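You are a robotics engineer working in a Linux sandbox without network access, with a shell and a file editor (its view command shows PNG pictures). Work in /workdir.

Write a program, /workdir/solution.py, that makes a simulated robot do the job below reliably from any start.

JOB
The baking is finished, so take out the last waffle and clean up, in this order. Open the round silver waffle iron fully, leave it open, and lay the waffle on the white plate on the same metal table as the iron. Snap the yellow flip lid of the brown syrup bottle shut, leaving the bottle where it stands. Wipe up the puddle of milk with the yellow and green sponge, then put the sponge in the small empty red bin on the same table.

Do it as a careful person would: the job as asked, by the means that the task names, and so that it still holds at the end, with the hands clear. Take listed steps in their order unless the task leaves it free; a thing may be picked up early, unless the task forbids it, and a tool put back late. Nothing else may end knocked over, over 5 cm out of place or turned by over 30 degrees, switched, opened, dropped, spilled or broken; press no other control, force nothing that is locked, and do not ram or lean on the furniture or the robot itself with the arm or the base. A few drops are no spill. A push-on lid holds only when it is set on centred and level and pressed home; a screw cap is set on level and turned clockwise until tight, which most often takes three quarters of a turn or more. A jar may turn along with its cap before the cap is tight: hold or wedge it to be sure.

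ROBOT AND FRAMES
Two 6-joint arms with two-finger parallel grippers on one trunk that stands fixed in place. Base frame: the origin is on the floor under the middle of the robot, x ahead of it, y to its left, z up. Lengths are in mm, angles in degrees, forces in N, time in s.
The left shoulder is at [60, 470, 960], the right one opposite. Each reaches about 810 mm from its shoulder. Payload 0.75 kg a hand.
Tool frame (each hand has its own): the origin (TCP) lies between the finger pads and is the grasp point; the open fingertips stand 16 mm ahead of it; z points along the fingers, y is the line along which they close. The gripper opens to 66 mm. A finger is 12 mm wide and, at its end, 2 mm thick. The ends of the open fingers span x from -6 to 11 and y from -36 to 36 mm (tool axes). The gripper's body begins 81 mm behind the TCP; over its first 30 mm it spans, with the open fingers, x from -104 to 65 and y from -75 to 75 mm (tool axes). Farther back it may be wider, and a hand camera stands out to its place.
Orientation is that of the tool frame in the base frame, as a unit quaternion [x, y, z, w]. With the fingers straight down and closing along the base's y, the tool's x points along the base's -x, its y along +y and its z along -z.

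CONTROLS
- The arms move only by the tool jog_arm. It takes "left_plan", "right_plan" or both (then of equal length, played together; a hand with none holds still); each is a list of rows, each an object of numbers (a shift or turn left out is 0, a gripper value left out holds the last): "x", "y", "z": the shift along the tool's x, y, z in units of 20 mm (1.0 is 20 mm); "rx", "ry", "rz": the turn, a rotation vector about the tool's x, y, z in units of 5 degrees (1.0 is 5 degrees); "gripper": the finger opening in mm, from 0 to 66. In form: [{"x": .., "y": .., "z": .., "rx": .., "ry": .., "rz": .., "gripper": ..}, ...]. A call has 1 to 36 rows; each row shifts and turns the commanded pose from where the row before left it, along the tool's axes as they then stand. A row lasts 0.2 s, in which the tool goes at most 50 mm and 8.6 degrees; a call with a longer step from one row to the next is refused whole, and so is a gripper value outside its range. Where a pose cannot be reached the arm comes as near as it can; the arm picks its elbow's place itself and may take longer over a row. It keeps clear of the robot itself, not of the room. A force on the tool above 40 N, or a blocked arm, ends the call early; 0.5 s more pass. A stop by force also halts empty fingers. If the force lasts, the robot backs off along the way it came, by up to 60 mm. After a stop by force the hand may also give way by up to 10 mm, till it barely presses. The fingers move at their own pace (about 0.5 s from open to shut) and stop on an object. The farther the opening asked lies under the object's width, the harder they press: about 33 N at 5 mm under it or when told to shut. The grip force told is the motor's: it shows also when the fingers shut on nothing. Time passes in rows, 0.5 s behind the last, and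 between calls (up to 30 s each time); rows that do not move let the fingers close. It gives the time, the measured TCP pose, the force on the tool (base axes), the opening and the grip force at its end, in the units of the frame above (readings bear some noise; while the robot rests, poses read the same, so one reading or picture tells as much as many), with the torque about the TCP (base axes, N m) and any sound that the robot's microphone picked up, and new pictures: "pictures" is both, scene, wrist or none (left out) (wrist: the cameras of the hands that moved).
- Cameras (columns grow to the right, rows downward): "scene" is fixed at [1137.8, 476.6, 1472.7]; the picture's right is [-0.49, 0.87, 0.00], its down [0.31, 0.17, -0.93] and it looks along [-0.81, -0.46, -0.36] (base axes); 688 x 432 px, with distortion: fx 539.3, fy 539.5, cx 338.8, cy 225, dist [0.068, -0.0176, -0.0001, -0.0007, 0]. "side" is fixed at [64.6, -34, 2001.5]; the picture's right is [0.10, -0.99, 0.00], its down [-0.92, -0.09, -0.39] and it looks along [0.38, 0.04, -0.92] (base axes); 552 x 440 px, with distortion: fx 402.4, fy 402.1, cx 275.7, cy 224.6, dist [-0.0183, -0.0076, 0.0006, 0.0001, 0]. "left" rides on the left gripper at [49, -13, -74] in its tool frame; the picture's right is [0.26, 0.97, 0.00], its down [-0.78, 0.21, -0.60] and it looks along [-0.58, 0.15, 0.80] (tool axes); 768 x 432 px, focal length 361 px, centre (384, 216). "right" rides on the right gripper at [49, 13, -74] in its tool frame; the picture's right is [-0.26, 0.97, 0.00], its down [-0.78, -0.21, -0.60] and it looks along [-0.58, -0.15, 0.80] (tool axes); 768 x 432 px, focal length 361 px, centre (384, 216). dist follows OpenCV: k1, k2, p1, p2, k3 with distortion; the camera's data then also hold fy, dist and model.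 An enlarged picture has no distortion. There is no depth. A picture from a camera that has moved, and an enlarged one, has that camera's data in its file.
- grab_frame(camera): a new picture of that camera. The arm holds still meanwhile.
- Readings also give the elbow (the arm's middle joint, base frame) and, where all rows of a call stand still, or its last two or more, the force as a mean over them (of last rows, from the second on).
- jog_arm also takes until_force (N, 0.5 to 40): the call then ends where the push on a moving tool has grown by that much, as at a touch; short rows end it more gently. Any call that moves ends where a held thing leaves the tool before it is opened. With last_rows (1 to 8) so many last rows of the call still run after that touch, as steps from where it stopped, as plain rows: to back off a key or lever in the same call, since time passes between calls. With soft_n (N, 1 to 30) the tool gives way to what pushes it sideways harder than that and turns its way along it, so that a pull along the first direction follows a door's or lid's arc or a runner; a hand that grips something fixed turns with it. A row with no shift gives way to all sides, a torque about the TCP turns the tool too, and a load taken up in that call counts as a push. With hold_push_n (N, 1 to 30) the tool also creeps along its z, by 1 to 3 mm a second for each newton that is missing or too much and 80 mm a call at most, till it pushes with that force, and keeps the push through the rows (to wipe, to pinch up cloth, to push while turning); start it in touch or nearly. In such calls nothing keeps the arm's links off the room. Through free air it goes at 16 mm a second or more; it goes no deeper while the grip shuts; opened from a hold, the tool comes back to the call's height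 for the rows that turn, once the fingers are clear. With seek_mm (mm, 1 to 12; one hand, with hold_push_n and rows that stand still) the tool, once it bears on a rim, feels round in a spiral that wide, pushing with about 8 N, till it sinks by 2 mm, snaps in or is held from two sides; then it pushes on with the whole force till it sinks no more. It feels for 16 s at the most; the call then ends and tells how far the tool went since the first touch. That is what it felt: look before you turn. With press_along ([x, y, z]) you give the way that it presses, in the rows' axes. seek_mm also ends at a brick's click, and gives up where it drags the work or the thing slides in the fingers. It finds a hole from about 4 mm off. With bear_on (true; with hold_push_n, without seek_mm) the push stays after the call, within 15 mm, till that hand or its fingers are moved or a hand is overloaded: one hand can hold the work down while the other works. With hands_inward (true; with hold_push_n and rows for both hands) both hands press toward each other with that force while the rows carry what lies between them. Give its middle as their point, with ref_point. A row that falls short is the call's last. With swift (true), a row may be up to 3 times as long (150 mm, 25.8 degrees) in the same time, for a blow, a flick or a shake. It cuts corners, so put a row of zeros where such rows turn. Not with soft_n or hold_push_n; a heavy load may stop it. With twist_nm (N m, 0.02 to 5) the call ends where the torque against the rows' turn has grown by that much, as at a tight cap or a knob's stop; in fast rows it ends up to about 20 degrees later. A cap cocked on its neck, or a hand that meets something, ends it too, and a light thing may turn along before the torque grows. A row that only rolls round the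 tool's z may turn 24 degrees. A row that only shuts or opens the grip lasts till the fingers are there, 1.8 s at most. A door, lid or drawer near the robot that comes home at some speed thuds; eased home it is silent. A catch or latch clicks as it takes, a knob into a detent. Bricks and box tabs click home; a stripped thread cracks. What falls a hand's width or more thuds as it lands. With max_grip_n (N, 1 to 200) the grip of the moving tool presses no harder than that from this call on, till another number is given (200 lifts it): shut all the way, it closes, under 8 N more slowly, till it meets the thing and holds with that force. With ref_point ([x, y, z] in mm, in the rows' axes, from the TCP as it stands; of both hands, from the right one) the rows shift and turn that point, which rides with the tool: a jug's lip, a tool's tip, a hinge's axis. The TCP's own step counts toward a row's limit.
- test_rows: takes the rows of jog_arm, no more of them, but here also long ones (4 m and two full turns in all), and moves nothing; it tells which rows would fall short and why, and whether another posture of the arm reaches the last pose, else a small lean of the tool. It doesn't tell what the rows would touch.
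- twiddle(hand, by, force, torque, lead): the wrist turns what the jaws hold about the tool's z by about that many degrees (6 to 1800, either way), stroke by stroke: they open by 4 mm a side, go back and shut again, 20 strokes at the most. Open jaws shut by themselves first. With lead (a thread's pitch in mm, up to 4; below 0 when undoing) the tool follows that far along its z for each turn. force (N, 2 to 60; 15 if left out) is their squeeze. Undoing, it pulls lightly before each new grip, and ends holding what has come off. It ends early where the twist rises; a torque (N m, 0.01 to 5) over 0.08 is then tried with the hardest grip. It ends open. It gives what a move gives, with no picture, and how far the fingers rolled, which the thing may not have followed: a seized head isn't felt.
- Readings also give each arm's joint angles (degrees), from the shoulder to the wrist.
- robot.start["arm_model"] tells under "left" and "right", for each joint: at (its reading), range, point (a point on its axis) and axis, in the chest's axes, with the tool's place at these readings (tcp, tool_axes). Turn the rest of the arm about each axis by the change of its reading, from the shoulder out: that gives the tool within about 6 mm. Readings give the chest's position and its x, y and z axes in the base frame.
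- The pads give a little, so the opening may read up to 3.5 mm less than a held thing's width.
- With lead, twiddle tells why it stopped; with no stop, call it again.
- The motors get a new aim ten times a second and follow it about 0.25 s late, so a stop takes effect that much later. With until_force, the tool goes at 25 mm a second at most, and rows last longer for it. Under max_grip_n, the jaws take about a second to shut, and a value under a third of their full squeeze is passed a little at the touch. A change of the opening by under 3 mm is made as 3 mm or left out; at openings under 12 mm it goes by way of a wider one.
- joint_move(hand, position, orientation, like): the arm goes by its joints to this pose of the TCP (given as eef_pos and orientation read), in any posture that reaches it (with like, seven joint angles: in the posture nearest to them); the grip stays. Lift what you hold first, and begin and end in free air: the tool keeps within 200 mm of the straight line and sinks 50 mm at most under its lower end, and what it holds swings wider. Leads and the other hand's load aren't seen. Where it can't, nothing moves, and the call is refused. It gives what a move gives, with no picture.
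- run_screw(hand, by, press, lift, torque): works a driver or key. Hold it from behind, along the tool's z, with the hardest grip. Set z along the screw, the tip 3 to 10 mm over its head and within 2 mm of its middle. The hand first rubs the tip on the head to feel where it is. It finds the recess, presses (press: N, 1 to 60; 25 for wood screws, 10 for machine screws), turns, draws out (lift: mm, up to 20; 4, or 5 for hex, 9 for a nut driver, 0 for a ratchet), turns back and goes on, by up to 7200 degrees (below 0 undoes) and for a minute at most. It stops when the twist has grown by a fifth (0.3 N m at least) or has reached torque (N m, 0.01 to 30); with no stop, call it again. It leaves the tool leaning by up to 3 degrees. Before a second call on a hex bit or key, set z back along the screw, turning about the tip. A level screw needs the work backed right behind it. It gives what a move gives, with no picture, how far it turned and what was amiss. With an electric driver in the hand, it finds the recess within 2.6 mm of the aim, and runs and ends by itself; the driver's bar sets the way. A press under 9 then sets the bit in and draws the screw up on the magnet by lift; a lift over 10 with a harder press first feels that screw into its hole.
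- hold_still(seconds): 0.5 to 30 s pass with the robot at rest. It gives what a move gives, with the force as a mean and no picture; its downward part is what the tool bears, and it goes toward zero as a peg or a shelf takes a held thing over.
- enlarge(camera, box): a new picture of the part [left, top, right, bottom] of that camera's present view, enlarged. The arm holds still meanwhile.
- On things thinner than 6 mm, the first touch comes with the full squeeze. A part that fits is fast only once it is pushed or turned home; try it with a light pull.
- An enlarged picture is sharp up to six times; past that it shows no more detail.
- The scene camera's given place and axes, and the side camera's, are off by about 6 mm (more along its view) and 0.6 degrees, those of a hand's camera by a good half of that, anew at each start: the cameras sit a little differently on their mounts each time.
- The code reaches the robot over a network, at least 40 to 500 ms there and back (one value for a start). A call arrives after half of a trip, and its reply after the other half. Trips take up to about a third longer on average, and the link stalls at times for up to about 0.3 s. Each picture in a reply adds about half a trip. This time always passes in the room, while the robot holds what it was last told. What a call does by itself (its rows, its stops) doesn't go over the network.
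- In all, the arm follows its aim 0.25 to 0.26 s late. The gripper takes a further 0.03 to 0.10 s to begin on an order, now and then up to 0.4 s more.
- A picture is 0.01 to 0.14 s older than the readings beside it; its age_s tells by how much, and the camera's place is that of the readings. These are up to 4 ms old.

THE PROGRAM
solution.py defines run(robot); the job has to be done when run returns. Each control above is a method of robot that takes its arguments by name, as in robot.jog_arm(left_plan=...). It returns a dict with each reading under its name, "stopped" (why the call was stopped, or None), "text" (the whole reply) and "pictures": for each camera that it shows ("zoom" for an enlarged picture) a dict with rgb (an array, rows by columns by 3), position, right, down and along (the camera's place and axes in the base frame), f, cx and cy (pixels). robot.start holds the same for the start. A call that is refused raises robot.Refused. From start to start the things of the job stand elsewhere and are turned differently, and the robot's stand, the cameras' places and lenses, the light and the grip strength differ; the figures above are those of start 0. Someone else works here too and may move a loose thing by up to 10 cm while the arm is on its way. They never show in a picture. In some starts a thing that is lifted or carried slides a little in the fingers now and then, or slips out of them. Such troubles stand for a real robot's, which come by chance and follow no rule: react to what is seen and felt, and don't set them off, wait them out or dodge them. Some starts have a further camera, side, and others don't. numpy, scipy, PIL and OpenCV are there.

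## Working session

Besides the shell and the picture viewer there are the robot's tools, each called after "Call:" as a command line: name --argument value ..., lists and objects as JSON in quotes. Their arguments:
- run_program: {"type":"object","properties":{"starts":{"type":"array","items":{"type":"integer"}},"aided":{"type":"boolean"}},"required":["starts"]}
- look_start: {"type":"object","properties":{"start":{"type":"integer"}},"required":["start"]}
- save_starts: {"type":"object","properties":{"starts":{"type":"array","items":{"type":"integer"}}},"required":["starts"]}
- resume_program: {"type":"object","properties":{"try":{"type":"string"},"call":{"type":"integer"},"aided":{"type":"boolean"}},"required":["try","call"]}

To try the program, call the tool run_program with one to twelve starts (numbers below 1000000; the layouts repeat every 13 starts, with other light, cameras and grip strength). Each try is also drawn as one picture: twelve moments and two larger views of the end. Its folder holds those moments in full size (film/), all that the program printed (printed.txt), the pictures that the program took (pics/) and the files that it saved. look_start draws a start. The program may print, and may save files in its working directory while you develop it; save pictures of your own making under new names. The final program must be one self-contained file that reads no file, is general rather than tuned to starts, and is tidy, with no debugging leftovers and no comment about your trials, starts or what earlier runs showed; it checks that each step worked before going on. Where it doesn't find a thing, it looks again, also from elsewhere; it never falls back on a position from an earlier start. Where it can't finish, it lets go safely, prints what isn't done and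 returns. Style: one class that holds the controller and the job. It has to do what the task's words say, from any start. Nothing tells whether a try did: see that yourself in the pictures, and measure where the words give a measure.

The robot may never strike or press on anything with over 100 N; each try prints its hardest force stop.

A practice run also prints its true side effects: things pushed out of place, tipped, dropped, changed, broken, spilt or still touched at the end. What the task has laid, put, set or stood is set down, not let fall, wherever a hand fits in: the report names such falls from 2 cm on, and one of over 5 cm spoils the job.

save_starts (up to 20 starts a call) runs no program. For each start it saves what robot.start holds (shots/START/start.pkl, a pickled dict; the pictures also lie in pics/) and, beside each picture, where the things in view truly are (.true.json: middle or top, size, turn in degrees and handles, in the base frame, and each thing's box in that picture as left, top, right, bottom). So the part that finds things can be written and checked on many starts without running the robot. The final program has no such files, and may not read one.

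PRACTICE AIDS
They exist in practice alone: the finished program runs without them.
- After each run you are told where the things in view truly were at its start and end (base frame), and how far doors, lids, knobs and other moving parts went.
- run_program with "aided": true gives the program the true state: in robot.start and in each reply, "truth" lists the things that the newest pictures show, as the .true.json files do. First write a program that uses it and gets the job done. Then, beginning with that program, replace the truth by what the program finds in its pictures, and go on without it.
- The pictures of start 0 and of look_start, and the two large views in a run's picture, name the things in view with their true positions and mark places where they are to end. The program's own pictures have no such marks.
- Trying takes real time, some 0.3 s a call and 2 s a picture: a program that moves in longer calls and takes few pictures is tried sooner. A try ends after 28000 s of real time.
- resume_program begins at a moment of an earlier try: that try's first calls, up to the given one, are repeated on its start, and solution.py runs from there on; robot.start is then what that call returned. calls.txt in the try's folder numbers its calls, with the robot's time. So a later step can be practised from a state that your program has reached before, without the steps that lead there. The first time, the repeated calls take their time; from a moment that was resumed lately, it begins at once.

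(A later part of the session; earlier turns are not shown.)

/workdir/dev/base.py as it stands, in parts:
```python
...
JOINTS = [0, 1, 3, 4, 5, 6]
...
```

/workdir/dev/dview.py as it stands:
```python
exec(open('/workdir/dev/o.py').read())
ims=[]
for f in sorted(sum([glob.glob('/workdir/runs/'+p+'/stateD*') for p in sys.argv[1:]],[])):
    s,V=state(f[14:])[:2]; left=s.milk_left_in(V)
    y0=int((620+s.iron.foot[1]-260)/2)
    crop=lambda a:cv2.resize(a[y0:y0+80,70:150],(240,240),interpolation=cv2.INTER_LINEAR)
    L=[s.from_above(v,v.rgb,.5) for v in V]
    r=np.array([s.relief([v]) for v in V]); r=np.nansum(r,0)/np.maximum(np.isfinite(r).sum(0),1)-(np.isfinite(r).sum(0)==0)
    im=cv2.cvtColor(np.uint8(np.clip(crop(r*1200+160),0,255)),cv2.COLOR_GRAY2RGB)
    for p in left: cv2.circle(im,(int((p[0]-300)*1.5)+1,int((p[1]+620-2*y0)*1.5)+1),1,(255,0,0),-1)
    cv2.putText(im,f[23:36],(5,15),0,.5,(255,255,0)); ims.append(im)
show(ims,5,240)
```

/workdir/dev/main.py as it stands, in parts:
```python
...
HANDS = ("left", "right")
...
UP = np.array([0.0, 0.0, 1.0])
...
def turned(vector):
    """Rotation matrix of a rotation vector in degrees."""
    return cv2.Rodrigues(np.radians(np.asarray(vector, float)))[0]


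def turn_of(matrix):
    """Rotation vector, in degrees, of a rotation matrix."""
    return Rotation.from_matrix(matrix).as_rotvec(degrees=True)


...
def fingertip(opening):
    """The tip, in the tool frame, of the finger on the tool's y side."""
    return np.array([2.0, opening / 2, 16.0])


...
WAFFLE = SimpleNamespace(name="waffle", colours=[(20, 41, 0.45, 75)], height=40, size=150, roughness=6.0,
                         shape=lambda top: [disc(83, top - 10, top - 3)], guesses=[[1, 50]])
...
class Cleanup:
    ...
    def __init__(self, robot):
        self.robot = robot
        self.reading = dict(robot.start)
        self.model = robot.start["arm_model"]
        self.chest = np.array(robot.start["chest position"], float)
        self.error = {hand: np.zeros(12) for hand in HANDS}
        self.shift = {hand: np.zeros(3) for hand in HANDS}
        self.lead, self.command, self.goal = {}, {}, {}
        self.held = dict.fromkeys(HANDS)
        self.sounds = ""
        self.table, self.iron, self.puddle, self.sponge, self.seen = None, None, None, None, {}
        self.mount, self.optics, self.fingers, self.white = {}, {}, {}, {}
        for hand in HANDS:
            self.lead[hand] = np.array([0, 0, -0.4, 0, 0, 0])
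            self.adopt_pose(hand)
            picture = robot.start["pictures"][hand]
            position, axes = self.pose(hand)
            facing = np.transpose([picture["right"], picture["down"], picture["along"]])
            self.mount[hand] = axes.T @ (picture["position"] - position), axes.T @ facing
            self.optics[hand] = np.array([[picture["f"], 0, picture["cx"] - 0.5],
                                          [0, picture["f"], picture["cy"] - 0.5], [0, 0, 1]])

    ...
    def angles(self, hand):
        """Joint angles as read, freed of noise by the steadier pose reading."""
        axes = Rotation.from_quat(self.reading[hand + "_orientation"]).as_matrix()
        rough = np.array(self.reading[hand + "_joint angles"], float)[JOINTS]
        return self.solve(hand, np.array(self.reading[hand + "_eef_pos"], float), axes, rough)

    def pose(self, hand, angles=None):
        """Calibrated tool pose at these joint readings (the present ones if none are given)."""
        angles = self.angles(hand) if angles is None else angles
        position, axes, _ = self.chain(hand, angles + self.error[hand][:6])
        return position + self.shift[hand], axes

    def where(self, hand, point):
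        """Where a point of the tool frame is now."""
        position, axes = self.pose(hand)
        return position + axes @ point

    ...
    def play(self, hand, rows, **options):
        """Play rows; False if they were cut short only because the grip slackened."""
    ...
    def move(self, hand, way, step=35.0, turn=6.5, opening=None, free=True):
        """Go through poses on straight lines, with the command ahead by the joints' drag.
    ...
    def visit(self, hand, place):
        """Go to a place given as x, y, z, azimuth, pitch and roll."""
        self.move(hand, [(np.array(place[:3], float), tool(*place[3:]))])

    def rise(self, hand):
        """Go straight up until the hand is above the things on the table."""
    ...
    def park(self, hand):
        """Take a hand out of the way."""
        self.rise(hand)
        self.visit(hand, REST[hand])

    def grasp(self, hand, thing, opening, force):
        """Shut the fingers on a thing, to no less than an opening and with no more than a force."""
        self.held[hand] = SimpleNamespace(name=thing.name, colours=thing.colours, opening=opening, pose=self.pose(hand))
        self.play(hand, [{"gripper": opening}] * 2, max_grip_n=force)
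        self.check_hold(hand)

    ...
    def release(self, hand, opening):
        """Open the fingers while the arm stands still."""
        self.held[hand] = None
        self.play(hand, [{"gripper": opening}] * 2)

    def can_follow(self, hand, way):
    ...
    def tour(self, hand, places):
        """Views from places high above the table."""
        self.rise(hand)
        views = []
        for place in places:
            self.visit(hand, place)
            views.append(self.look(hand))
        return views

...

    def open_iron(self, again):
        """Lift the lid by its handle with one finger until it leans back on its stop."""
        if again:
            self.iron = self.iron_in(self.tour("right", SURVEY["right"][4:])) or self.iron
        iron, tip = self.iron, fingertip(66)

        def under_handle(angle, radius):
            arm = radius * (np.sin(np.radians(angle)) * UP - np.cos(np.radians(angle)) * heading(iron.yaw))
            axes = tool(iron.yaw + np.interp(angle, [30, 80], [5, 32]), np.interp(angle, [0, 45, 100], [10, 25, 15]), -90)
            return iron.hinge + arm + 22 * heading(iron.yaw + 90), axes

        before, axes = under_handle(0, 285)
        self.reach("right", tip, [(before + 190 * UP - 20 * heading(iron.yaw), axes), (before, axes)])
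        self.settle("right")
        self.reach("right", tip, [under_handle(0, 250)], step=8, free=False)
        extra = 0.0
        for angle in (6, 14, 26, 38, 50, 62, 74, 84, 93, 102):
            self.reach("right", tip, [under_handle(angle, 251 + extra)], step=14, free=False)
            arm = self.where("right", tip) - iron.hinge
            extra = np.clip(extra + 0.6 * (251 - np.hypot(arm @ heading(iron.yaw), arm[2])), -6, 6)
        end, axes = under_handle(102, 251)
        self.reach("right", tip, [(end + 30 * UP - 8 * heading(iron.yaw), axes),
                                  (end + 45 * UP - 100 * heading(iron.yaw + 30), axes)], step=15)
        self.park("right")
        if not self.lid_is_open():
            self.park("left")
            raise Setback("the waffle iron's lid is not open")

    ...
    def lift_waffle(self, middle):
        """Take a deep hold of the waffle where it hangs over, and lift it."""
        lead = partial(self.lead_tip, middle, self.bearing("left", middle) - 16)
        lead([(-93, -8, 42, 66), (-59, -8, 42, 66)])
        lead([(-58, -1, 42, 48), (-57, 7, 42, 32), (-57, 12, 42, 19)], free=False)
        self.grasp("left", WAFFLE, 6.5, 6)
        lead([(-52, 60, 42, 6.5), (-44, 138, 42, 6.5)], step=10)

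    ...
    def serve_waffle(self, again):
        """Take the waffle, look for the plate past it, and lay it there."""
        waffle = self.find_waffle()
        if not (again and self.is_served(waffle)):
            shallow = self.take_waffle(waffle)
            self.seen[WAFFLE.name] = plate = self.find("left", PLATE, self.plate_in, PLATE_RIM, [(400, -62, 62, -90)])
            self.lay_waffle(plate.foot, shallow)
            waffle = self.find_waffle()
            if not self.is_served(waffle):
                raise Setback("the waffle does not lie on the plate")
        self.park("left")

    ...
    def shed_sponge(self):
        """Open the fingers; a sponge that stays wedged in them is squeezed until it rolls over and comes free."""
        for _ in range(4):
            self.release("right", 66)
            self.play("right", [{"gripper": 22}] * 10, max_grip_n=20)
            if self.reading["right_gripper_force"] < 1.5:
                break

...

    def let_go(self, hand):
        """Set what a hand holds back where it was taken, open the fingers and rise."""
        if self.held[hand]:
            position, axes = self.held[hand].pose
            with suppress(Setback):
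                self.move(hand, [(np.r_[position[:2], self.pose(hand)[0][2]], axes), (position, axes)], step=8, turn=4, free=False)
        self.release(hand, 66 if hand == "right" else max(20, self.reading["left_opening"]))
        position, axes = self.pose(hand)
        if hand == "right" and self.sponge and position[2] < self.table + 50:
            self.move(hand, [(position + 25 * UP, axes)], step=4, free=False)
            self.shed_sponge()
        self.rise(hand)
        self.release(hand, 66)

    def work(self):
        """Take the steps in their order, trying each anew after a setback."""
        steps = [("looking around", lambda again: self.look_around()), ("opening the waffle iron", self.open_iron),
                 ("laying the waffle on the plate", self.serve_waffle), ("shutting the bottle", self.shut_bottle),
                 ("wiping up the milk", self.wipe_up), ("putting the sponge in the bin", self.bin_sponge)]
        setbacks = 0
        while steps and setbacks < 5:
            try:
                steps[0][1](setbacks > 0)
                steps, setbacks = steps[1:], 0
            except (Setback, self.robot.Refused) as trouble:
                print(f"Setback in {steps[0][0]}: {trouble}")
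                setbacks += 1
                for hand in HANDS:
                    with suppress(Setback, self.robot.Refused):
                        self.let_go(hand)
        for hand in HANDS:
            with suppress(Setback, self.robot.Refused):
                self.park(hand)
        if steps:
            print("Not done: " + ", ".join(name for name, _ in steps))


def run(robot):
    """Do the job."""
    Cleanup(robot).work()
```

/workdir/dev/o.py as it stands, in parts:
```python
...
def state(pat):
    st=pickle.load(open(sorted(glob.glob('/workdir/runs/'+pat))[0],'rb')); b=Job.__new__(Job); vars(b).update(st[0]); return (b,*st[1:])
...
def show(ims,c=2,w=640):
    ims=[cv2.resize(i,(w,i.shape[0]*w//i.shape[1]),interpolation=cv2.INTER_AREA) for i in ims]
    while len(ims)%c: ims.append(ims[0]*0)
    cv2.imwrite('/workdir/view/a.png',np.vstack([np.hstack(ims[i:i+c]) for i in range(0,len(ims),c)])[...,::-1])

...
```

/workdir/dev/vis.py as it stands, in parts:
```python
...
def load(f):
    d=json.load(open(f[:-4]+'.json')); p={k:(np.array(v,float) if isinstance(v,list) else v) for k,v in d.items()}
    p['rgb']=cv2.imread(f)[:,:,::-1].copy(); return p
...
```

```bash
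cd /workdir; cat > dev/ed.py <<'E'
s=open('/workdir/dev/main.py').read()
def sub(old,new):
    global s
    assert s.count(old)==1,(s.count(old),old); s=s.replace(old,new)
def between(a,z,new):
    global s
    i=s.index(a); k=s.index(z,i+1); s=s[:i]+new+s[k:]
import atexit,sys
def save(): open('/workdir/dev/main.py','w').write(s)
E
cat > /tmp/p.py <<'E'
exec(open('/workdir/dev/ed.py').read())
sub('self.grasp("left", WAFFLE, 6.5, 6)','self.grasp("left", WAFFLE, 6.5, 5)')
between('    def let_go','def run(','''    def let_go(self, hand):
        """Set what a hand holds back where it was taken, open the fingers and take the hand out of the way."""
        if self.held[hand]:
            position, axes = self.held[hand].pose
            above = np.r_[position[:2], max(position[2], self.pose(hand)[0][2])]
            with suppress(Setback):
                self.move(hand, [(above, axes), (position, axes)], step=8, turn=4, free=False)
        self.release(hand, 66 if hand == "right" else np.clip(self.reading["left_opening"], 20, 66))
        position, axes = self.pose(hand)
        if hand == "right" and self.sponge and position[2] < self.table + 50:
            self.move(hand, [(position + 25 * UP, axes)], step=4, free=False)
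            self.shed_sponge()
        self.rise(hand)
        self.release(hand, 66)
        self.park(hand)

    def work(self):
        """Take the steps in their order, trying each anew after a setback."""
        steps = [("looking around", self.look_around),
                 ("opening the waffle iron", self.open_iron),
                 ("laying the waffle on the plate", self.serve_waffle),
                 ("shutting the bottle", self.shut_bottle),
                 ("wiping up the milk", self.wipe_up),
                 ("putting the sponge in the bin", self.bin_sponge)]
        troubles = (Setback, self.robot.Refused, ValueError)
        while steps and self.setbacks < 5:
            name, step = steps[0]
            try:
                step()
                steps, self.setbacks = steps[1:], 0
            except troubles as trouble:
                print(f"Setback in {name}: {trouble}")
                self.setbacks += 1
                for hand in HANDS:
                    with suppress(*troubles):
                        self.let_go(hand)
        for hand in HANDS:
            with suppress(*troubles):
                self.park(hand)
        if steps:
            print("Not done: " + ", ".join(name for name, _ in steps))


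''')
s=s.replace('(self, again):','(self):')
sub('        if again:\n','        if self.setbacks:\n')
sub('(again and self.is_served','(self.setbacks and self.is_served')
sub('        self.sounds = ""\n        self.table','        self.sounds, self.setbacks = "", 0\n        self.table')
sub('''        """Views from places high above the table."""''','''        """Views from places high above the table, and from a little higher after each setback."""''')
sub('''            self.visit(hand, place)
            views.append''','''            self.visit(hand, np.add(place, [0, 0, 12 * self.setbacks, 0, 0, 0]))
            views.append''')
sub('self.play(hand, [{"gripper": opening}] * 2)\n','self.play(hand, [{"gripper": float(opening)}] * 2)\n')
save()
E
python3 /tmp/p.py
cat > dev/dbg.py <<'E'
import pickle,glob,builtins,traceback
np.set_printoptions(precision=1,suppress=True,linewidth=200)
LOG=open('log.txt','w')
def print(*a):
    builtins.print(*a,file=LOG,flush=True)
    if str(a[0])[:3] in('Set','Not','!!!'): builtins.print(*a)
    if str(a[0])[:3]=='Set': builtins.print('  TB',[f.name for f in traceback.extract_tb(__import__('sys').exc_info()[2]) if f.name!='f'],file=LOG,flush=True)
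class X(Cleanup):
    W=0
    def T(s,cam):
        return {t['name']:(t.get('centre'),t.get('top_z')) for t in s.robot.grab_frame(camera=cam).get('truth',[]) if t['name'] in('waffle','side plate','sponge','small bin')} if s.W else ''
    def keep(s,name,*extra):
        pickle.dump(({k:v for k,v in vars(s).items() if k!='robot'},*extra),open(f'state{name}{int(s.reading["time"])}.pkl','wb'))
    def g(s,h): return s.reading[h+'_opening'],s.reading[h+'_gripper_force']
def after(name,fn):
    old=getattr(X,name)
    def f(s,*a,**k):
        r=old(s,*a,**k); fn(s,r,*a); return r
    setattr(X,name,f)
P=lambda s,*a:print('%.0f'%s.reading['time'],*a)
after('look',lambda s,r,h:pickle.dump(r,open(f'view{s.reading["time"]:07.1f}.pkl','wb')))
after('play',lambda s,r,h,*a:r or P(s,'left-stop',*s.g(h),s.reading.get('heard','')))
after('grasp',lambda s,r,h,*a:P(s,'grasp',*s.g(h)))
after('calibrate',lambda s,r,h,*a:P(s,'cal',s.error[h]))
after('locate',lambda s,r,t,*a:P(s,t.name,*((r.foot,round(r.yaw),r.measures) if r else [None])))
after('plate_in',lambda s,r,V:P(s,'plate',len(V),r and r.foot))
after('waffle_in',lambda s,r,V:(P(s,'waffletop',r and r.foot,r and np.percentile(r.top[:,2]-s.table,[10,50,90])),s.keep('W')))
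after('puddle_in',lambda s,r,V:P(s,'puddle',r if r is None else (r.min(0),r.max(0))))
after('milk_left_in',lambda s,r,V:(P(s,'milk',len(r)),s.keep('D',V)))
after('sponge_near',lambda s,r,m,ax:P(s,'off',(r.middle-m)@ax,turn_of(ax.T@r.axes)))
after('lead_tip',lambda s,r,m,az,st:P(s,'W',np.round(st[-1]),((s.where('left',fingertip(s.g('left')[0]))-m)@turned([0,0,az])),*s.g('left'),s.T('left')))
after('lead_sponge',lambda s,r,f,ax:P(s,'S',f[-1],s.where('right',fingertip(0)),*s.g('right'),s.T('right')))
after('look_around',lambda s,r:s.keep('A'))
after('open_iron',lambda s,r:s.keep('I'))
after('serve_waffle',lambda s,r:s.keep('L'))
after('shut_bottle',lambda s,r:s.keep('S'))
after('press_lid',lambda s,r,c:P(s,'click',r))
def resumed(robot):
    for f in sorted(glob.glob(f'/workdir/runs/*/state?{int(robot.start["time"])}.pkl'))[::-1]:
        st=pickle.load(open(f,'rb'))
        if abs(st[0]['reading']['time']-robot.start['time'])<.15 and np.allclose(st[0]['reading']['left_eef_pos']+st[0]['reading']['right_eef_pos'],robot.start['left_eef_pos']+robot.start['right_eef_pos'],atol=1):
            b=X.__new__(X); b.setbacks=0; vars(b).update(st[0]); b.robot=robot; return b
    raise Exception('no state %s'%robot.start['time'])
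def skip(*names):
    for n in names: setattr(X,n,lambda s:None)
E
cat > dev/mk <<'E'
#!/bin/sh
cd /workdir/dev; if [ "$1" = final ]; then cp main.py ../solution.py; else cat main.py dbg.py ${1:-full}.py > ../solution.py; fi; python3 -m py_compile ../solution.py
E
sed -i "s#^src=.*#src=open('/workdir/dev/main.py').read()+'\\\\nJob=Cleanup'#" dev/o.py; dev/mk; python3 dev/dview.py '047_start115'; mkdir -p dev/old; mv dev/base*.py dev/job*.py dev/old; du -sh runs; df -h /workdir | tail -1
```

```text
5.8G	runs
/dev/vda        252G  7.7G   74G  10% /
```

Call:
run_program --starts '[121,122,123,124,125,126,127,128,129,130,131,132]'

```text
start 121: the program ran to its end; ended at 404 s after 258 calls; force stops 0; side effects: none; picture: runs/048_start121/film.png
truly, at the start (base frame, mm): waffle iron lid middle [480.0, -100.0, 925.0], turned to -0.0 degrees (shut 0.0, open 100.0); side plate middle [395.0, 70.0, 860.0], turned -90.0 degrees; maple flavour bottle flip lid middle [340.0, -164.0, 1037.0], turned to 70.0 degrees (shut 0.0, open 150.0); sponge middle [361.0, -354.0, 866.0]; red bin top [505.0, -310.0, 854.0], turned -90.0 degrees; maple flavour bottle middle [340.0, -180.0, 933.0], turned 0.0 degrees; small bin middle [505.0, -310.0, 878.0], turned -90.0 degrees
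truly, at the end (base frame, mm): waffle iron lid middle [647.0, -100.0, 1027.0], turned to 100.0 degrees (shut 0.0, open 100.0); waffle middle [392.0, 69.0, 866.0]; side plate middle [397.0, 64.0, 860.0], turned -89.0 degrees; maple flavour bottle flip lid middle [340.0, -180.0, 1021.0], turned to -0.0 degrees (shut 0.0, open 150.0); sponge middle [506.0, -306.0, 871.0]; red bin top [514.0, -307.0, 854.0], turned -93.0 degrees; maple flavour bottle middle [340.0, -180.0, 933.0], turned 0.0 degrees; small bin middle [514.0, -307.0, 878.0], turned -93.0 degrees
truly, parts that move: waffle iron lid turns from 0 (shut) to 100 (open) degrees: -0 at the start, -0 to 100 on the way, 100 at the end; maple flavour bottle flip lid turns from 0 (shut) to 150 (open) degrees: 70 at the start, -0 to 70 on the way, -0 at the end; browning dial turns from 0 (shut) to 240 (open) degrees: 0 at the start, 0 to 0 on the way, 0 at the end

start 122: the program ran to its end; ended at 375 s after 255 calls; force stops 0; side effects: none; picture: runs/048_start122/film.png
truly, at the start (base frame, mm): waffle iron lid middle [480.0, -100.0, 925.0], turned to -0.0 degrees (shut 0.0, open 100.0); side plate middle [395.0, 70.0, 860.0], turned -90.0 degrees; maple flavour bottle flip lid middle [340.0, -164.0, 1037.0], turned to 70.0 degrees (shut 0.0, open 150.0); sponge middle [370.0, -360.0, 866.0]; red bin top [511.0, -323.0, 854.0], turned -177.0 degrees; maple flavour bottle middle [340.0, -180.0, 933.0], turned 0.0 degrees; small bin middle [511.0, -323.0, 878.0], turned -177.0 degrees
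truly, at the end (base frame, mm): waffle iron lid middle [647.0, -100.0, 1027.0], turned to 100.0 degrees (shut 0.0, open 100.0); waffle middle [395.0, 66.0, 866.0]; side plate middle [397.0, 64.0, 860.0], turned -90.0 degrees; maple flavour bottle flip lid middle [340.0, -180.0, 1021.0], turned to -0.0 degrees (shut 0.0, open 150.0); sponge middle [507.0, -329.0, 870.0]; red bin top [511.0, -323.0, 854.0], turned -177.0 degrees; maple flavour bottle middle [340.0, -180.0, 933.0], turned 0.0 degrees; small bin middle [511.0, -323.0, 878.0], turned -177.0 degrees
truly, parts that move: waffle iron lid turns from 0 (shut) to 100 (open) degrees: -0 at the start, -0 to 100 on the way, 100 at the end; maple flavour bottle flip lid turns from 0 (shut) to 150 (open) degrees: 70 at the start, -0 to 70 on the way, -0 at the end; browning dial turns from 0 (shut) to 240 (open) degrees: 0 at the start, 0 to 0 on the way, 0 at the end

start 123: the program ran to its end; ended at 362 s after 247 calls; force stops 0; side effects: none; picture: runs/048_start123/film.png
truly, at the start (base frame, mm): waffle iron lid middle [480.0, -100.0, 925.0], turned to -0.0 degrees (shut 0.0, open 100.0); side plate middle [439.0, 143.0, 860.0], turned 86.0 degrees; maple flavour bottle flip lid middle [340.0, -164.0, 1037.0], turned to 70.0 degrees (shut 0.0, open 150.0); sponge middle [370.0, -360.0, 866.0]; red bin top [505.0, -310.0, 854.0], turned -90.0 degrees; maple flavour bottle middle [340.0, -180.0, 933.0], turned 0.0 degrees; small bin middle [505.0, -310.0, 878.0], turned -90.0 degrees
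truly, at the end (base frame, mm): waffle iron lid middle [648.0, -99.0, 1027.0], turned to 100.0 degrees (shut 0.0, open 100.0); waffle middle [438.0, 143.0, 866.0]; side plate middle [444.0, 135.0, 860.0], turned 85.0 degrees; maple flavour bottle flip lid middle [340.0, -180.0, 1021.0], turned to -0.0 degrees (shut 0.0, open 150.0); sponge middle [501.0, -309.0, 871.0]; red bin top [511.0, -309.0, 854.0], turned -91.0 degrees; maple flavour bottle middle [340.0, -180.0, 933.0], turned 0.0 degrees; small bin middle [511.0, -309.0, 878.0], turned -91.0 degrees
truly, parts that move: waffle iron lid turns from 0 (shut) to 100 (open) degrees: -0 at the start, -0 to 100 on the way, 100 at the end; maple flavour bottle flip lid turns from 0 (shut) to 150 (open) degrees: 70 at the start, -0 to 70 on the way, -0 at the end; browning dial turns from 0 (shut) to 240 (open) degrees: 0 at the start, 0 to 0 on the way, 0 at the end

start 124: the program ran to its end; ended at 589 s after 391 calls; force stops 0; side effects: red bin tipped; red bin was pushed out of place; picture: runs/048_start124/film.png
truly, at the start (base frame, mm): waffle iron lid middle [480.0, -100.0, 925.0], turned to -0.0 degrees (shut 0.0, open 100.0); side plate middle [395.0, 70.0, 860.0], turned -90.0 degrees; maple flavour bottle flip lid middle [340.0, -164.0, 1037.0], turned to 70.0 degrees (shut 0.0, open 150.0); sponge middle [354.0, -355.0, 866.0]; red bin top [505.0, -310.0, 854.0], turned -90.0 degrees; maple flavour bottle middle [340.0, -180.0, 933.0], turned 0.0 degrees; small bin middle [505.0, -310.0, 878.0], turned -90.0 degrees
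truly, at the end (base frame, mm): waffle iron lid middle [647.0, -100.0, 1027.0], turned to 100.0 degrees (shut 0.0, open 100.0); waffle middle [392.0, 69.0, 866.0]; side plate middle [395.0, 68.0, 860.0], turned -90.0 degrees; maple flavour bottle flip lid middle [340.0, -180.0, 1021.0], turned to -0.0 degrees (shut 0.0, open 150.0); sponge middle [379.0, -349.0, 866.0]; red bin top [273.0, -1034.0, 40.0], turned -49.0 degrees; maple flavour bottle middle [340.0, -180.0, 933.0], turned 0.0 degrees
truly, parts that move: waffle iron lid turns from 0 (shut) to 100 (open) degrees: -0 at the start, -0 to 100 on the way, 100 at the end; maple flavour bottle flip lid turns from 0 (shut) to 150 (open) degrees: 70 at the start, -0 to 70 on the way, -0 at the end; browning dial turns from 0 (shut) to 240 (open) degrees: 0 at the start, 0 to 0 on the way, 0 at the end
Setback in putting the sponge in the bin: the sponge is not where it should be
Setback in putting the sponge in the bin: the bin was not found
Setback in putting the sponge in the bin: the bin was not found
Setback in putting the sponge in the bin: the right hand cannot reach [ 200. -280. 1266.]
Setback in putting the sponge in the bin: the right hand cannot reach [ 220. -295. 1258.]
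Not done: putting the sponge in the bin

start 125: the program ran to its end; ended at 376 s after 256 calls; force stops 0; side effects: none; picture: runs/048_start125/film.png
truly, at the start (base frame, mm): waffle iron lid middle [480.0, -100.0, 925.0], turned to -0.0 degrees (shut 0.0, open 100.0); side plate middle [385.0, 133.0, 860.0], turned -84.0 degrees; maple flavour bottle flip lid middle [340.0, -164.0, 1037.0], turned to 70.0 degrees (shut 0.0, open 150.0); sponge middle [370.0, -360.0, 866.0]; red bin top [505.0, -310.0, 854.0], turned -90.0 degrees; maple flavour bottle middle [340.0, -180.0, 933.0], turned 0.0 degrees; small bin middle [505.0, -310.0, 878.0], turned -90.0 degrees
truly, at the end (base frame, mm): waffle iron lid middle [647.0, -99.0, 1027.0], turned to 100.0 degrees (shut 0.0, open 100.0); waffle middle [387.0, 131.0, 866.0]; side plate middle [387.0, 131.0, 860.0], turned -83.0 degrees; maple flavour bottle flip lid middle [340.0, -180.0, 1021.0], turned to -0.0 degrees (shut 0.0, open 150.0); sponge middle [508.0, -291.0, 871.0]; red bin top [519.0, -292.0, 854.0], turned -110.0 degrees; maple flavour bottle middle [340.0, -180.0, 933.0], turned 0.0 degrees; small bin middle [519.0, -292.0, 878.0], turned -110.0 degrees
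truly, parts that move: waffle iron lid turns from 0 (shut) to 100 (open) degrees: -0 at the start, -0 to 100 on the way, 100 at the end; maple flavour bottle flip lid turns from 0 (shut) to 150 (open) degrees: 70 at the start, -0 to 70 on the way, -0 at the end; browning dial turns from 0 (shut) to 240 (open) degrees: 0 at the start, 0 to 0 on the way, 0 at the end

start 126: the program ran to its end; ended at 510 s after 265 calls; force stops 0; side effects: none; picture: runs/048_start126/film.png
truly, at the start (base frame, mm): waffle iron lid middle [480.0, -100.0, 925.0], turned to -0.0 degrees (shut 0.0, open 100.0); side plate middle [423.0, 150.0, 860.0], turned 163.0 degrees; maple flavour bottle flip lid middle [340.0, -164.0, 1037.0], turned to 70.0 degrees (shut 0.0, open 150.0); sponge middle [370.0, -360.0, 866.0]; red bin top [502.0, -316.0, 854.0], turned -177.0 degrees; maple flavour bottle middle [340.0, -180.0, 933.0], turned 0.0 degrees; small bin middle [502.0, -316.0, 878.0], turned -177.0 degrees
truly, at the end (base frame, mm): waffle iron lid middle [647.0, -100.0, 1028.0], turned to 100.0 degrees (shut 0.0, open 100.0); waffle middle [421.0, 143.0, 866.0]; side plate middle [427.0, 142.0, 860.0], turned 164.0 degrees; maple flavour bottle flip lid middle [340.0, -180.0, 1021.0], turned to -0.0 degrees (shut 0.0, open 150.0); sponge middle [498.0, -321.0, 870.0]; red bin top [501.0, -316.0, 854.0], turned -177.0 degrees; maple flavour bottle middle [340.0, -180.0, 933.0], turned 0.0 degrees; small bin middle [501.0, -316.0, 878.0], turned -177.0 degrees
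truly, parts that move: waffle iron lid turns from 0 (shut) to 100 (open) degrees: -0 at the start, -0 to 100 on the way, 100 at the end; maple flavour bottle flip lid turns from 0 (shut) to 150 (open) degrees: 70 at the start, -0 to 70 on the way, -0 at the end; browning dial turns from 0 (shut) to 240 (open) degrees: 0 at the start, 0 to 0 on the way, 0 at the end

start 127: the program ran to its end; ended at 239 s after 152 calls; force stops 0; side effects: sponge was laid on the spill, not wiped over it; picture: runs/048_start127/film.png
truly, at the start (base frame, mm): waffle iron lid middle [480.0, -150.0, 925.0], turned to -0.0 degrees (shut 0.0, open 100.0); side plate middle [374.0, 98.0, 860.0], turned 3.0 degrees; maple flavour bottle flip lid middle [340.0, -214.0, 1037.0], turned to 70.0 degrees (shut 0.0, open 150.0); sponge middle [360.0, -397.0, 866.0]; red bin top [505.0, -360.0, 854.0], turned -90.0 degrees; maple flavour bottle middle [340.0, -230.0, 933.0], turned 0.0 degrees; small bin middle [505.0, -360.0, 878.0], turned -90.0 degrees; browning dial middle [490.0, -150.0, 954.0], turned to 0.0 degrees (shut 0.0, open 240.0); skewer fork middle [632.0, 624.0, 871.0], turned -91.0 degrees
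truly, at the end (base frame, mm): waffle iron lid middle [647.0, -150.0, 1028.0], turned to 100.0 degrees (shut 0.0, open 100.0); waffle middle [396.0, -28.0, 889.0]; side plate middle [374.0, 98.0, 860.0], turned 3.0 degrees; maple flavour bottle flip lid middle [340.0, -214.0, 1037.0], turned to 70.0 degrees (shut 0.0, open 150.0); sponge middle [360.0, -397.0, 866.0]; red bin top [505.0, -360.0, 854.0], turned -90.0 degrees; waffle iron middle [485.0, -150.0, 877.0], turned -90.0 degrees; rear pull cord middle [614.0, -60.0, 959.0]; front pull cord middle [609.0, -82.0, 957.0]; maple flavour bottle middle [340.0, -230.0, 933.0], turned 0.0 degrees; lid pull block middle [630.0, -10.0, 868.0], turned -90.0 degrees; browning dial middle [674.0, -149.0, 1013.0], turned to 0.0 degrees (shut 0.0, open 240.0); small bin middle [505.0, -360.0, 878.0], turned -90.0 degrees; batter tub middle [708.0, 87.0, 895.0], turned -90.0 degrees; waffle iron cord middle [756.0, -123.0, 862.0]; paper towel middle [755.0, -119.0, 851.0], its own corners [[560.0, 16.0, 851.0], [561.0, -254.0, 851.0], [948.0, -253.0, 850.0], [947.0, 16.0, 854.0]], 100% lying open
truly, parts that move: waffle iron lid turns from 0 (shut) to 100 (open) degrees: -0 at the start, -0 to 100 on the way, 100 at the end; maple flavour bottle flip lid turns from 0 (shut) to 150 (open) degrees: 70 at the start, 70 to 70 on the way, 70 at the end; browning dial turns from 0 (shut) to 240 (open) degrees: 0 at the start, 0 to 0 on the way, 0 at the end
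Setback in laying the waffle on the plate: the waffle is not in the fingers
Setback in laying the waffle on the plate: the left hand cannot reach [ 391.  -23. 1078.]
Setback in laying the waffle on the plate: the left hand cannot reach [ 392.  -23. 1078.]
Setback in laying the waffle on the plate: the left hand cannot reach [ 392.  -23. 1078.]
Setback in laying the waffle on the plate: the left hand cannot reach [ 392.  -23. 1077.]
Not done: laying the waffle on the plate, shutting the bottle, wiping up the milk, putting the sponge in the bin

start 128: the program ran to its end; ended at 418 s after 259 calls; force stops 0; side effects: none; picture: runs/048_start128/film.png
truly, at the start (base frame, mm): waffle iron lid middle [480.0, -100.0, 925.0], turned to -0.0 degrees (shut 0.0, open 100.0); side plate middle [416.0, 135.0, 860.0], turned -167.0 degrees; maple flavour bottle flip lid middle [340.0, -164.0, 1037.0], turned to 70.0 degrees (shut 0.0, open 150.0); sponge middle [352.0, -364.0, 866.0]; red bin top [505.0, -310.0, 854.0], turned -90.0 degrees; maple flavour bottle middle [340.0, -180.0, 933.0], turned 0.0 degrees; small bin middle [505.0, -310.0, 878.0], turned -90.0 degrees
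truly, at the end (base frame, mm): waffle iron lid middle [647.0, -100.0, 1027.0], turned to 100.0 degrees (shut 0.0, open 100.0); waffle middle [415.0, 132.0, 866.0]; side plate middle [418.0, 132.0, 860.0], turned -166.0 degrees; maple flavour bottle flip lid middle [340.0, -180.0, 1021.0], turned to -0.0 degrees (shut 0.0, open 150.0); sponge middle [518.0, -316.0, 871.0]; red bin top [521.0, -317.0, 854.0], turned -86.0 degrees; maple flavour bottle middle [340.0, -180.0, 933.0], turned 0.0 degrees; small bin middle [520.0, -317.0, 878.0], turned -86.0 degrees
truly, parts that move: waffle iron lid turns from 0 (shut) to 100 (open) degrees: -0 at the start, -0 to 100 on the way, 100 at the end; maple flavour bottle flip lid turns from 0 (shut) to 150 (open) degrees: 70 at the start, -0 to 70 on the way, -0 at the end; browning dial turns from 0 (shut) to 240 (open) degrees: 0 at the start, 0 to 0 on the way, 0 at the end

start 129: the program ran to its end; ended at 416 s after 274 calls; force stops 0; side effects: none; picture: runs/048_start129/film.png
truly, at the start (base frame, mm): waffle iron lid middle [480.0, -100.0, 925.0], turned to -0.0 degrees (shut 0.0, open 100.0); side plate middle [427.0, 142.0, 860.0], turned 89.0 degrees; maple flavour bottle flip lid middle [340.0, -164.0, 1037.0], turned to 70.0 degrees (shut 0.0, open 150.0); sponge middle [352.0, -355.0, 866.0]; red bin top [518.0, -315.0, 854.0], turned -84.0 degrees; maple flavour bottle middle [340.0, -180.0, 933.0], turned 0.0 degrees; small bin middle [518.0, -315.0, 878.0], turned -84.0 degrees
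truly, at the end (base frame, mm): waffle iron lid middle [648.0, -98.0, 1027.0], turned to 100.0 degrees (shut 0.0, open 100.0); waffle middle [427.0, 139.0, 866.0]; side plate middle [429.0, 139.0, 860.0], turned 89.0 degrees; maple flavour bottle flip lid middle [340.0, -180.0, 1021.0], turned to -0.0 degrees (shut 0.0, open 150.0); sponge middle [530.0, -299.0, 871.0]; red bin top [528.0, -304.0, 854.0], turned -82.0 degrees; maple flavour bottle middle [340.0, -180.0, 933.0], turned 0.0 degrees; small bin middle [528.0, -304.0, 878.0], turned -82.0 degrees
truly, parts that move: waffle iron lid turns from 0 (shut) to 100 (open) degrees: -0 at the start, -0 to 100 on the way, 100 at the end; maple flavour bottle flip lid turns from 0 (shut) to 150 (open) degrees: 70 at the start, -0 to 70 on the way, -0 at the end; browning dial turns from 0 (shut) to 240 (open) degrees: 0 at the start, 0 to 0 on the way, 0 at the end

start 130: the program ran to its end; ended at 382 s after 256 calls; force stops 0; side effects: none; picture: runs/048_start130/film.png
truly, at the start (base frame, mm): waffle iron lid middle [480.0, -100.0, 925.0], turned to -0.0 degrees (shut 0.0, open 100.0); side plate middle [395.0, 70.0, 860.0], turned -90.0 degrees; maple flavour bottle flip lid middle [340.0, -164.0, 1037.0], turned to 70.0 degrees (shut 0.0, open 150.0); sponge middle [356.0, -369.0, 866.0]; red bin top [514.0, -327.0, 854.0], turned -87.0 degrees; maple flavour bottle middle [340.0, -180.0, 933.0], turned 0.0 degrees; small bin middle [514.0, -327.0, 878.0], turned -87.0 degrees
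truly, at the end (base frame, mm): waffle iron lid middle [647.0, -100.0, 1027.0], turned to 100.0 degrees (shut 0.0, open 100.0); waffle middle [391.0, 73.0, 866.0]; side plate middle [397.0, 64.0, 860.0], turned -90.0 degrees; maple flavour bottle flip lid middle [340.0, -180.0, 1021.0], turned to -0.0 degrees (shut 0.0, open 150.0); sponge middle [517.0, -331.0, 871.0]; red bin top [520.0, -328.0, 854.0], turned -88.0 degrees; maple flavour bottle middle [340.0, -180.0, 933.0], turned 0.0 degrees; small bin middle [520.0, -328.0, 878.0], turned -88.0 degrees
truly, parts that move: waffle iron lid turns from 0 (shut) to 100 (open) degrees: -0 at the start, -0 to 100 on the way, 100 at the end; maple flavour bottle flip lid turns from 0 (shut) to 150 (open) degrees: 70 at the start, -0 to 70 on the way, -0 at the end; browning dial turns from 0 (shut) to 240 (open) degrees: 0 at the start, 0 to 0 on the way, 0 at the end

start 131: the program ran to its end; ended at 760 s after 487 calls; force stops 0; side effects: none; picture: runs/048_start131/film.png
truly, at the start (base frame, mm): waffle iron lid middle [480.0, -100.0, 925.0], turned to -0.0 degrees (shut 0.0, open 100.0); side plate middle [419.0, 186.0, 860.0], turned 0.0 degrees; maple flavour bottle flip lid middle [340.0, -164.0, 1037.0], turned to 70.0 degrees (shut 0.0, open 150.0); sponge middle [351.0, -355.0, 866.0]; red bin top [497.0, -321.0, 854.0], turned -166.0 degrees; maple flavour bottle middle [340.0, -180.0, 933.0], turned 0.0 degrees; small bin middle [497.0, -321.0, 878.0], turned -166.0 degrees
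truly, at the end (base frame, mm): waffle iron lid middle [647.0, -99.0, 1027.0], turned to 100.0 degrees (shut 0.0, open 100.0); waffle middle [416.0, 189.0, 866.0]; side plate middle [419.0, 187.0, 860.0], turned 0.0 degrees; maple flavour bottle flip lid middle [340.0, -180.0, 1021.0], turned to -0.0 degrees (shut 0.0, open 150.0); sponge middle [404.0, -347.0, 866.0]; red bin top [505.0, -325.0, 854.0], turned -168.0 degrees; maple flavour bottle middle [340.0, -180.0, 933.0], turned 0.0 degrees; small bin middle [505.0, -325.0, 878.0], turned -168.0 degrees
truly, parts that move: waffle iron lid turns from 0 (shut) to 100 (open) degrees: -0 at the start, -0 to 100 on the way, 100 at the end; maple flavour bottle flip lid turns from 0 (shut) to 150 (open) degrees: 70 at the start, -0 to 70 on the way, -0 at the end; browning dial turns from 0 (shut) to 240 (open) degrees: 0 at the start, 0 to 0 on the way, 0 at the end
Setback in laying the waffle on the plate: the waffle is not in the fingers
Setback in putting the sponge in the bin: the right hand cannot reach [ 497. -396. 1182.]
Setback in putting the sponge in the bin: the right hand cannot reach [ 500. -397. 1182.]
Setback in putting the sponge in the bin: the right hand cannot reach [ 500. -398. 1181.]
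Setback in putting the sponge in the bin: the right hand cannot reach [ 500. -397. 1180.]
Setback in putting the sponge in the bin: the right hand cannot reach [ 500. -397. 1180.]
Not done: putting the sponge in the bin

start 132: the program ran to its end; ended at 488 s after 293 calls; force stops 0; side effects: none; picture: runs/048_start132/film.png
truly, at the start (base frame, mm): waffle iron lid middle [480.0, -100.0, 925.0], turned to -0.0 degrees (shut 0.0, open 100.0); side plate middle [392.0, 193.0, 860.0], turned 168.0 degrees; maple flavour bottle flip lid middle [340.0, -164.0, 1037.0], turned to 70.0 degrees (shut 0.0, open 150.0); sponge middle [355.0, -348.0, 866.0]; red bin top [505.0, -310.0, 854.0], turned -90.0 degrees; maple flavour bottle middle [340.0, -180.0, 933.0], turned 0.0 degrees; small bin middle [505.0, -310.0, 878.0], turned -90.0 degrees
truly, at the end (base frame, mm): waffle iron lid middle [664.0, -102.0, 1027.0], turned to 100.0 degrees (shut 0.0, open 100.0); waffle middle [392.0, 209.0, 866.0]; side plate middle [392.0, 194.0, 860.0], turned 168.0 degrees; maple flavour bottle flip lid middle [340.0, -180.0, 1021.0], turned to -0.0 degrees (shut 0.0, open 150.0); sponge middle [522.0, -290.0, 871.0]; red bin top [525.0, -290.0, 854.0], turned -117.0 degrees; maple flavour bottle middle [340.0, -180.0, 933.0], turned 0.0 degrees; small bin middle [525.0, -290.0, 878.0], turned -117.0 degrees
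truly, parts that move: waffle iron lid turns from 0 (shut) to 100 (open) degrees: -0 at the start, -0 to 100 on the way, 100 at the end; maple flavour bottle flip lid turns from 0 (shut) to 150 (open) degrees: 70 at the start, -0 to 70 on the way, -0 at the end; browning dial turns from 0 (shut) to 240 (open) degrees: 0 at the start, 0 to 0 on the way, 0 at the end; control cabinet door turns from 0 (shut) to 115 (open) degrees: 0 at the start, 0 to 0 on the way, 0 at the end
Setback in laying the waffle on the plate: the waffle is not in the fingers
```

```bash
cd /workdir; L=runs/048_start124/log.txt; awk '/click/{f=1} f' $L | cut -c1-110 | tr -s ' ' | head -42; echo; for r in 125 132; do awk '/click/{f=1} f' runs/048_start$r/log.txt | grep "bin\|milk\|off" | cut -c1-110 | tr -s ' '; echo; done; grep TB runs/048_start131/log.txt | head -2;  grep TB runs/048_start127/log.txt | head -2
```

```text
263 click True
270 bottle [ 341.5 -178.8 849.4] 92 [-0.]
273 bin [ 507.7 -305.7 849.4] 1 []
282 sponge [ 358.2 -354.4 849.4] 151 [17.5 -1.1 1. ]
287 S [ 357.8 -354.5 884.9] [ 344. -346.6 896. ] 65.6 0.1 
288 sponge [ 357.3 -353.6 849.4] -29 [19.1 -0.9 1.2]
288 off [-1.2 0.3 1.6] [-2. 2.2 0.2]
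300 sponge [ 361.8 -348.5 849.4] -33 [18.6 -0.8 1.2]
300 off [ 1.5 -1.4 -0.3] [ 0.2 0. -4. ]
302 S [ 361.4 -348.5 852. ] [ 352. -337. 867.2] 65.6 0.5 
303 sponge [ 363.3 -347.7 849.4] -37 [19.4 4.2 -0.7]
303 off [0.8 1.5 0.9] [ 5. -2. -3.8]
306 grasp 48.8 4.4
308 S [ 361.4 -348.5 874. ] [ 348. -337.2 886.7] 48.4 3.7 
309 sponge [ 362.4 -348. 849.4] -35 [26.2 13.3 8. ]
309 off [ 8.4 -1.4 -12.4] [13.8 5.4 -3.6]
316 S [ 383.9 -311.5 871.4] [ 378. -317.2 884.3] 48.4 3.6 
338 S [ 370.4 -307.9 844.4] [ 365.5 -311.8 860.3] 48.8 4.3 
344 left-stop 47.2 3.2 click
359 milk 12
372 bin [ 520. -307.1 849.4] 179 []
380 S [ 520. -307.1 921.4] [ 508.9 -306.5 928.1] 47.2 3.1 
382 sponge [ 525.1 -308.3 849.4] -3 [60.3 13.5 18. ]
Setback in putting the sponge in the bin: the sponge is not where it should be
 TB ['work', 'bin_sponge', 'held_sponge', 'sponge_near']
417 bin None
438 bin None
457 bin None
475 bin None
Setback in putting the sponge in the bin: the bin was not found
 TB ['work', 'bin_sponge', 'sponge_in_bin', 'find_bin', 'find']
502 bin None
521 bin None
540 bin None
Setback in putting the sponge in the bin: the bin was not found
 TB ['work', 'bin_sponge', 'sponge_in_bin', 'find_bin', 'find']
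Setback in putting the sponge in the bin: the right hand cannot reach [ 200. -280. 1266.]
 TB ['work', 'bin_sponge', 'sponge_in_bin', 'find_bin', 'find', 'tour', 'visit', 'move', 'postures', 'angles_
Setback in putting the sponge in the bin: the right hand cannot reach [ 220. -295. 1258.]
 TB ['work', 'bin_sponge', 'sponge_in_bin', 'find_bin', 'find', 'tour', 'visit', 'move', 'postures', 'angles_
Not done: putting the sponge in the bin

245 bin [ 508.2 -310.1 850.9] 181 []
257 off [-2. 1.3 1.6] [2.6 3. 0.6]
264 off [2.6 0.8 0.3] [-0.2 0.7 0.9]
267 off [ 1.3 1.6 -1. ] [ 0.5 -0.7 0. ]
272 off [ 2.4 -0.4 -5.3] [-0.5 -4. 1.2]
319 milk 0
330 bin [ 520.9 -293. 850.9] 161 []
340 off [ 2.2 -0.1 -7.2] [-2.5 -4. 1.5]
370 bin [ 521.3 -291.2 850.9] 160 []

291 bin [ 505.6 -313.2 850.5] 180 []
304 off [-0.6 -0.2 1.1] [1.6 2.3 0.1]
314 off [ 1.6 -0.2 -0.6] [ 0.5 -0.1 -3.4]
317 off [-0.3 1.6 -0.5] [-0.2 0.1 -1.3]
323 off [ 2.4 -0.8 -2.1] [ 1.2 -4.7 -0.1]
371 milk 13
425 milk 0
437 bin [ 524.1 -294.5 850.5] 153 []
447 off [ 2.6 -0.8 -3. ] [ 2. -4.2 -0.4]
482 bin [ 524.8 -292.9 850.5] 153 []

  TB ['work', 'serve_waffle', 'take_waffle', 'draw_over_rim', 'lead_tip', 'reach', 'move', 'check_hold']
  TB ['work', 'bin_sponge', 'carry_sponge', 'lead_sponge', 'reach', 'move', 'postures', 'angles_for']
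  TB ['work', 'serve_waffle', 'take_waffle', 'draw_over_rim', 'lead_tip', 'reach', 'move', 'check_hold']
  TB ['work', 'serve_waffle', 'find_waffle', 'find', 'tour', 'rise', 'move', 'postures', 'angles_for']
```

```bash
cd /workdir; cat > dev/vw.py <<'E'
exec(open('/workdir/dev/o.py').read())
ims=[]
for a in sys.argv[3:]:
    r,ts=a.split(':'); fs=sorted(glob.glob(f'/workdir/runs/{r}/view*.pkl')); T=np.array([float(f[-11:-4]) for f in fs])
    for t in ts.split(','):
        k=np.abs(T-float(t)).argmin(); im=pickle.load(open(fs[k],'rb')).rgb.copy(); cv2.putText(im,'%s %d'%(r[-3:],T[k]),(5,420),0,1,(255,255,0),2); ims.append(im)
show(ims,int(sys.argv[1]),int(sys.argv[2]))
E
python3 dev/vw.py 3 430 '048*124:299,302,309,381,410,414'; ls runs/048_start124/view004[0-2]*; sed -n '/ 38[0-9]\.[0-9]/,/ 417\.[0-9]/p' runs/048_start124/calls.txt | cut -c1-130 | head -24
```

```text
runs/048_start124/view00412.1.pkl
runs/048_start124/view00416.7.pkl
runs/048_start124/view00424.4.pkl
runs/048_start124/view00428.2.pkl
235 380.4 s jog_arm
236 381.6 s hold_still
237 381.9 s grab_frame
238 383.2 s jog_arm
239 384.4 s jog_arm
240 385.3 s jog_arm
241 391.7 s jog_arm
242 392.9 s jog_arm
243 394.9 s jog_arm
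244 396.0 s jog_arm
245 399.9 s jog_arm
246 401.9 s jog_arm
247 404.5 s jog_arm
248 405.8 s jog_arm
249 408.0 s jog_arm
250 410.9 s jog_arm
251 412.1 s hold_still
252 412.4 s grab_frame
253 415.5 s jog_arm
254 416.7 s hold_still
255 416.9 s grab_frame
256 418.7 s jog_arm
257 419.7 s jog_arm
258 423.2 s jog_arm
```

View /workdir/view/a.png

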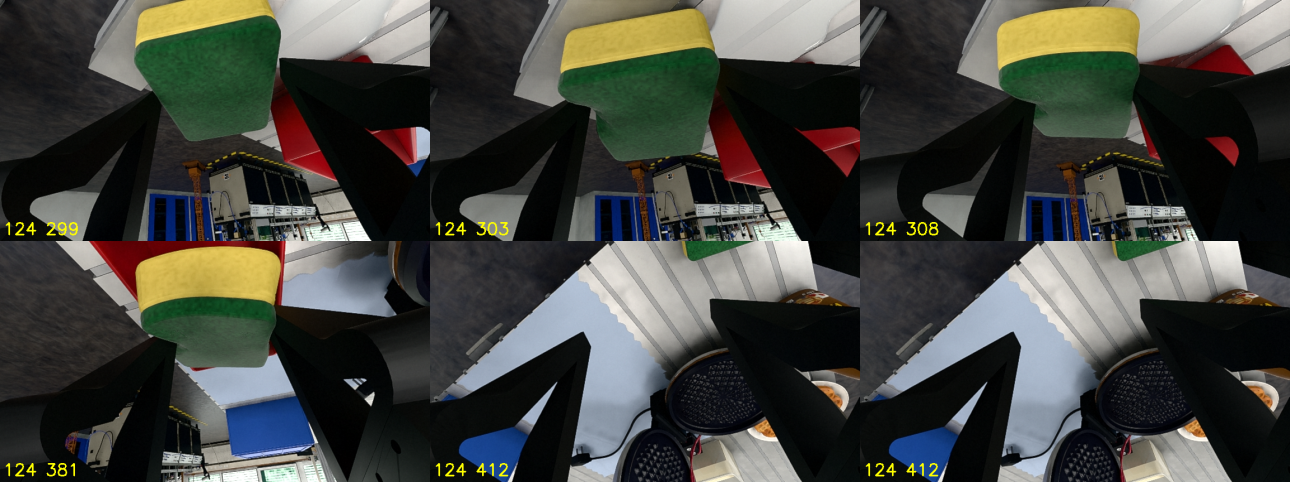

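```bash
cd /workdir; for r in 127 131 132; do echo == $r; awk '/waffletop/{f=1} /click/{f=0} f' runs/048_start$r/log.txt | cut -c1-100 | tr -s ' ' | grep -v TB | head -$([ $r = 132 ] && echo 30 || echo 15); done; cat > /tmp/a.py <<'E'
exec(open('/workdir/dev/o.py').read())
for f in sorted(glob.glob('/workdir/runs/048_start127/stateW*'))[:2]:
    s=state(f[14:])[0]; print(s.angles('left'),s.pose('left')[0])
print(np.array(s.model['left']['range'])[JOINTS].T)
E
python3 /tmp/a.py
```

```text
== 127
155 waffletop [ 491.6 -146.2 850.2] [52. 54. 56.]
162 waffle [ 490.1 -148.1 850.2] 2 [57.1]
168 W [-88. 24. 55. 40.] [-88.8 -0.9 19. ] 40.0 0.0 
182 W [-56 -2 42 19] [-55.4 0.2 3.2] 18.9 0.1 
183 grasp 11.9 2.6
186 left-stop 6.2 2.3 
189 left-stop 5.1 0.1 
Setback in laying the waffle on the plate: the waffle is not in the fingers
216 waffletop None None
Setback in laying the waffle on the plate: the left hand cannot reach [ 391. -23. 1078.]
Setback in laying the waffle on the plate: the left hand cannot reach [ 392. -23. 1078.]
Setback in laying the waffle on the plate: the left hand cannot reach [ 392. -23. 1078.]
Setback in laying the waffle on the plate: the left hand cannot reach [ 392. -23. 1077.]
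Not done: laying the waffle on the plate, shutting the bottle, wiping up the milk, putting the spong
== 131
124 waffletop [ 489.4 -100.4 851.8] [50. 52. 54.]
129 waffle [ 492.8 -102.4 851.8] -8 [52.5]
134 W [-86. 24. 55. 40.] [-86.8 0.4 21.7] 39.9 0.1 
145 W [-56 -2 42 19] [-57.3 0.5 -0.1] 19.4 0.3 
147 grasp 7.2 4.8
149 left-stop 5.3 0.3 
Setback in laying the waffle on the plate: the waffle is not in the fingers
170 waffletop [ 497.5 -106.5 851.8] [50. 52. 54.]
170 plate 2 [420. 184. 851.8]
175 waffle [ 497.9 -107.9 851.8] 4 [53.4]
181 W [-81. 24. 55. 40.] [-80.3 -0.8 17.9] 39.1 0.1 
191 W [-56 -2 42 19] [-55.9 -0.5 -0.8] 19.4 0.5 
193 grasp 11.8 2.7
199 W [-136. 24. 48. 4.] [-138.5 0.3 19.5] 8.7 3.2 
202 W [-146 9 50 66] [-146.4 -0.8 3.9] 65.7 0.1 
== 132
131 waffletop [ 503.8 -103.3 850.5] [48. 52. 52.]
136 waffle [ 504.9 -104.3 850.5] 3 [52.1]
142 W [-85. 24. 55. 40.] [-86.7 -0.1 20.5] 39.9 0.1 
154 W [-56 -2 42 19] [-57.1 0.3 0.6] 19.5 0.5 
157 left-stop 4.4 3.0 
157 grasp 4.4 3.0
Setback in laying the waffle on the plate: the waffle is not in the fingers
185 waffletop [489.6 -90.1 850.5] [50. 54. 62.]
185 plate 2 None
196 W [-8 26 45 40] [-9.2 1.7 17.8] 39.1 0.0 
205 W [ 8 0 45 19] [ 7.9 -1.1 -3.9] 20.8 0.0 
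208 grasp 4.2 6.3
209 W [11 20 42 0] [ 9.8 1.3 16.9] 3.8 5.1 
214 W [ 43 150 42 0] [ 42.1 0.8 155.1] 3.6 4.0 
219 plate 1 [398. 194. 850.5]
232 W [-63. 21. 42. 0.] [-63.9 3.5 21.5] 3.6 4.4 
243 W [-115 70 55 34] [-113.7 1.3 74.6] 33.6 0.2 
245 W [-120 150 60 66] [-120.3 2. 153.3] 65.7 0.0 
252 waffletop [395.5 208.2 850.5] [20. 22. 26.]
252 plate 2 [398. 194. 850.5]
267 bottle [ 340.2 -181.4 850.5] 90 [69.1]
[55.3 41.3 31.2  4.  86.9  6. ] [ 389.4  -26.7 1049.8]
[54.9 40.1 32.1  4.  86.4  5.8] [ 391.5  -23.  1057.7]
[[-175. -104.    2. -175. -105. -175.]
 [ 175.   70.  178.  175.  126.  175.]]
```

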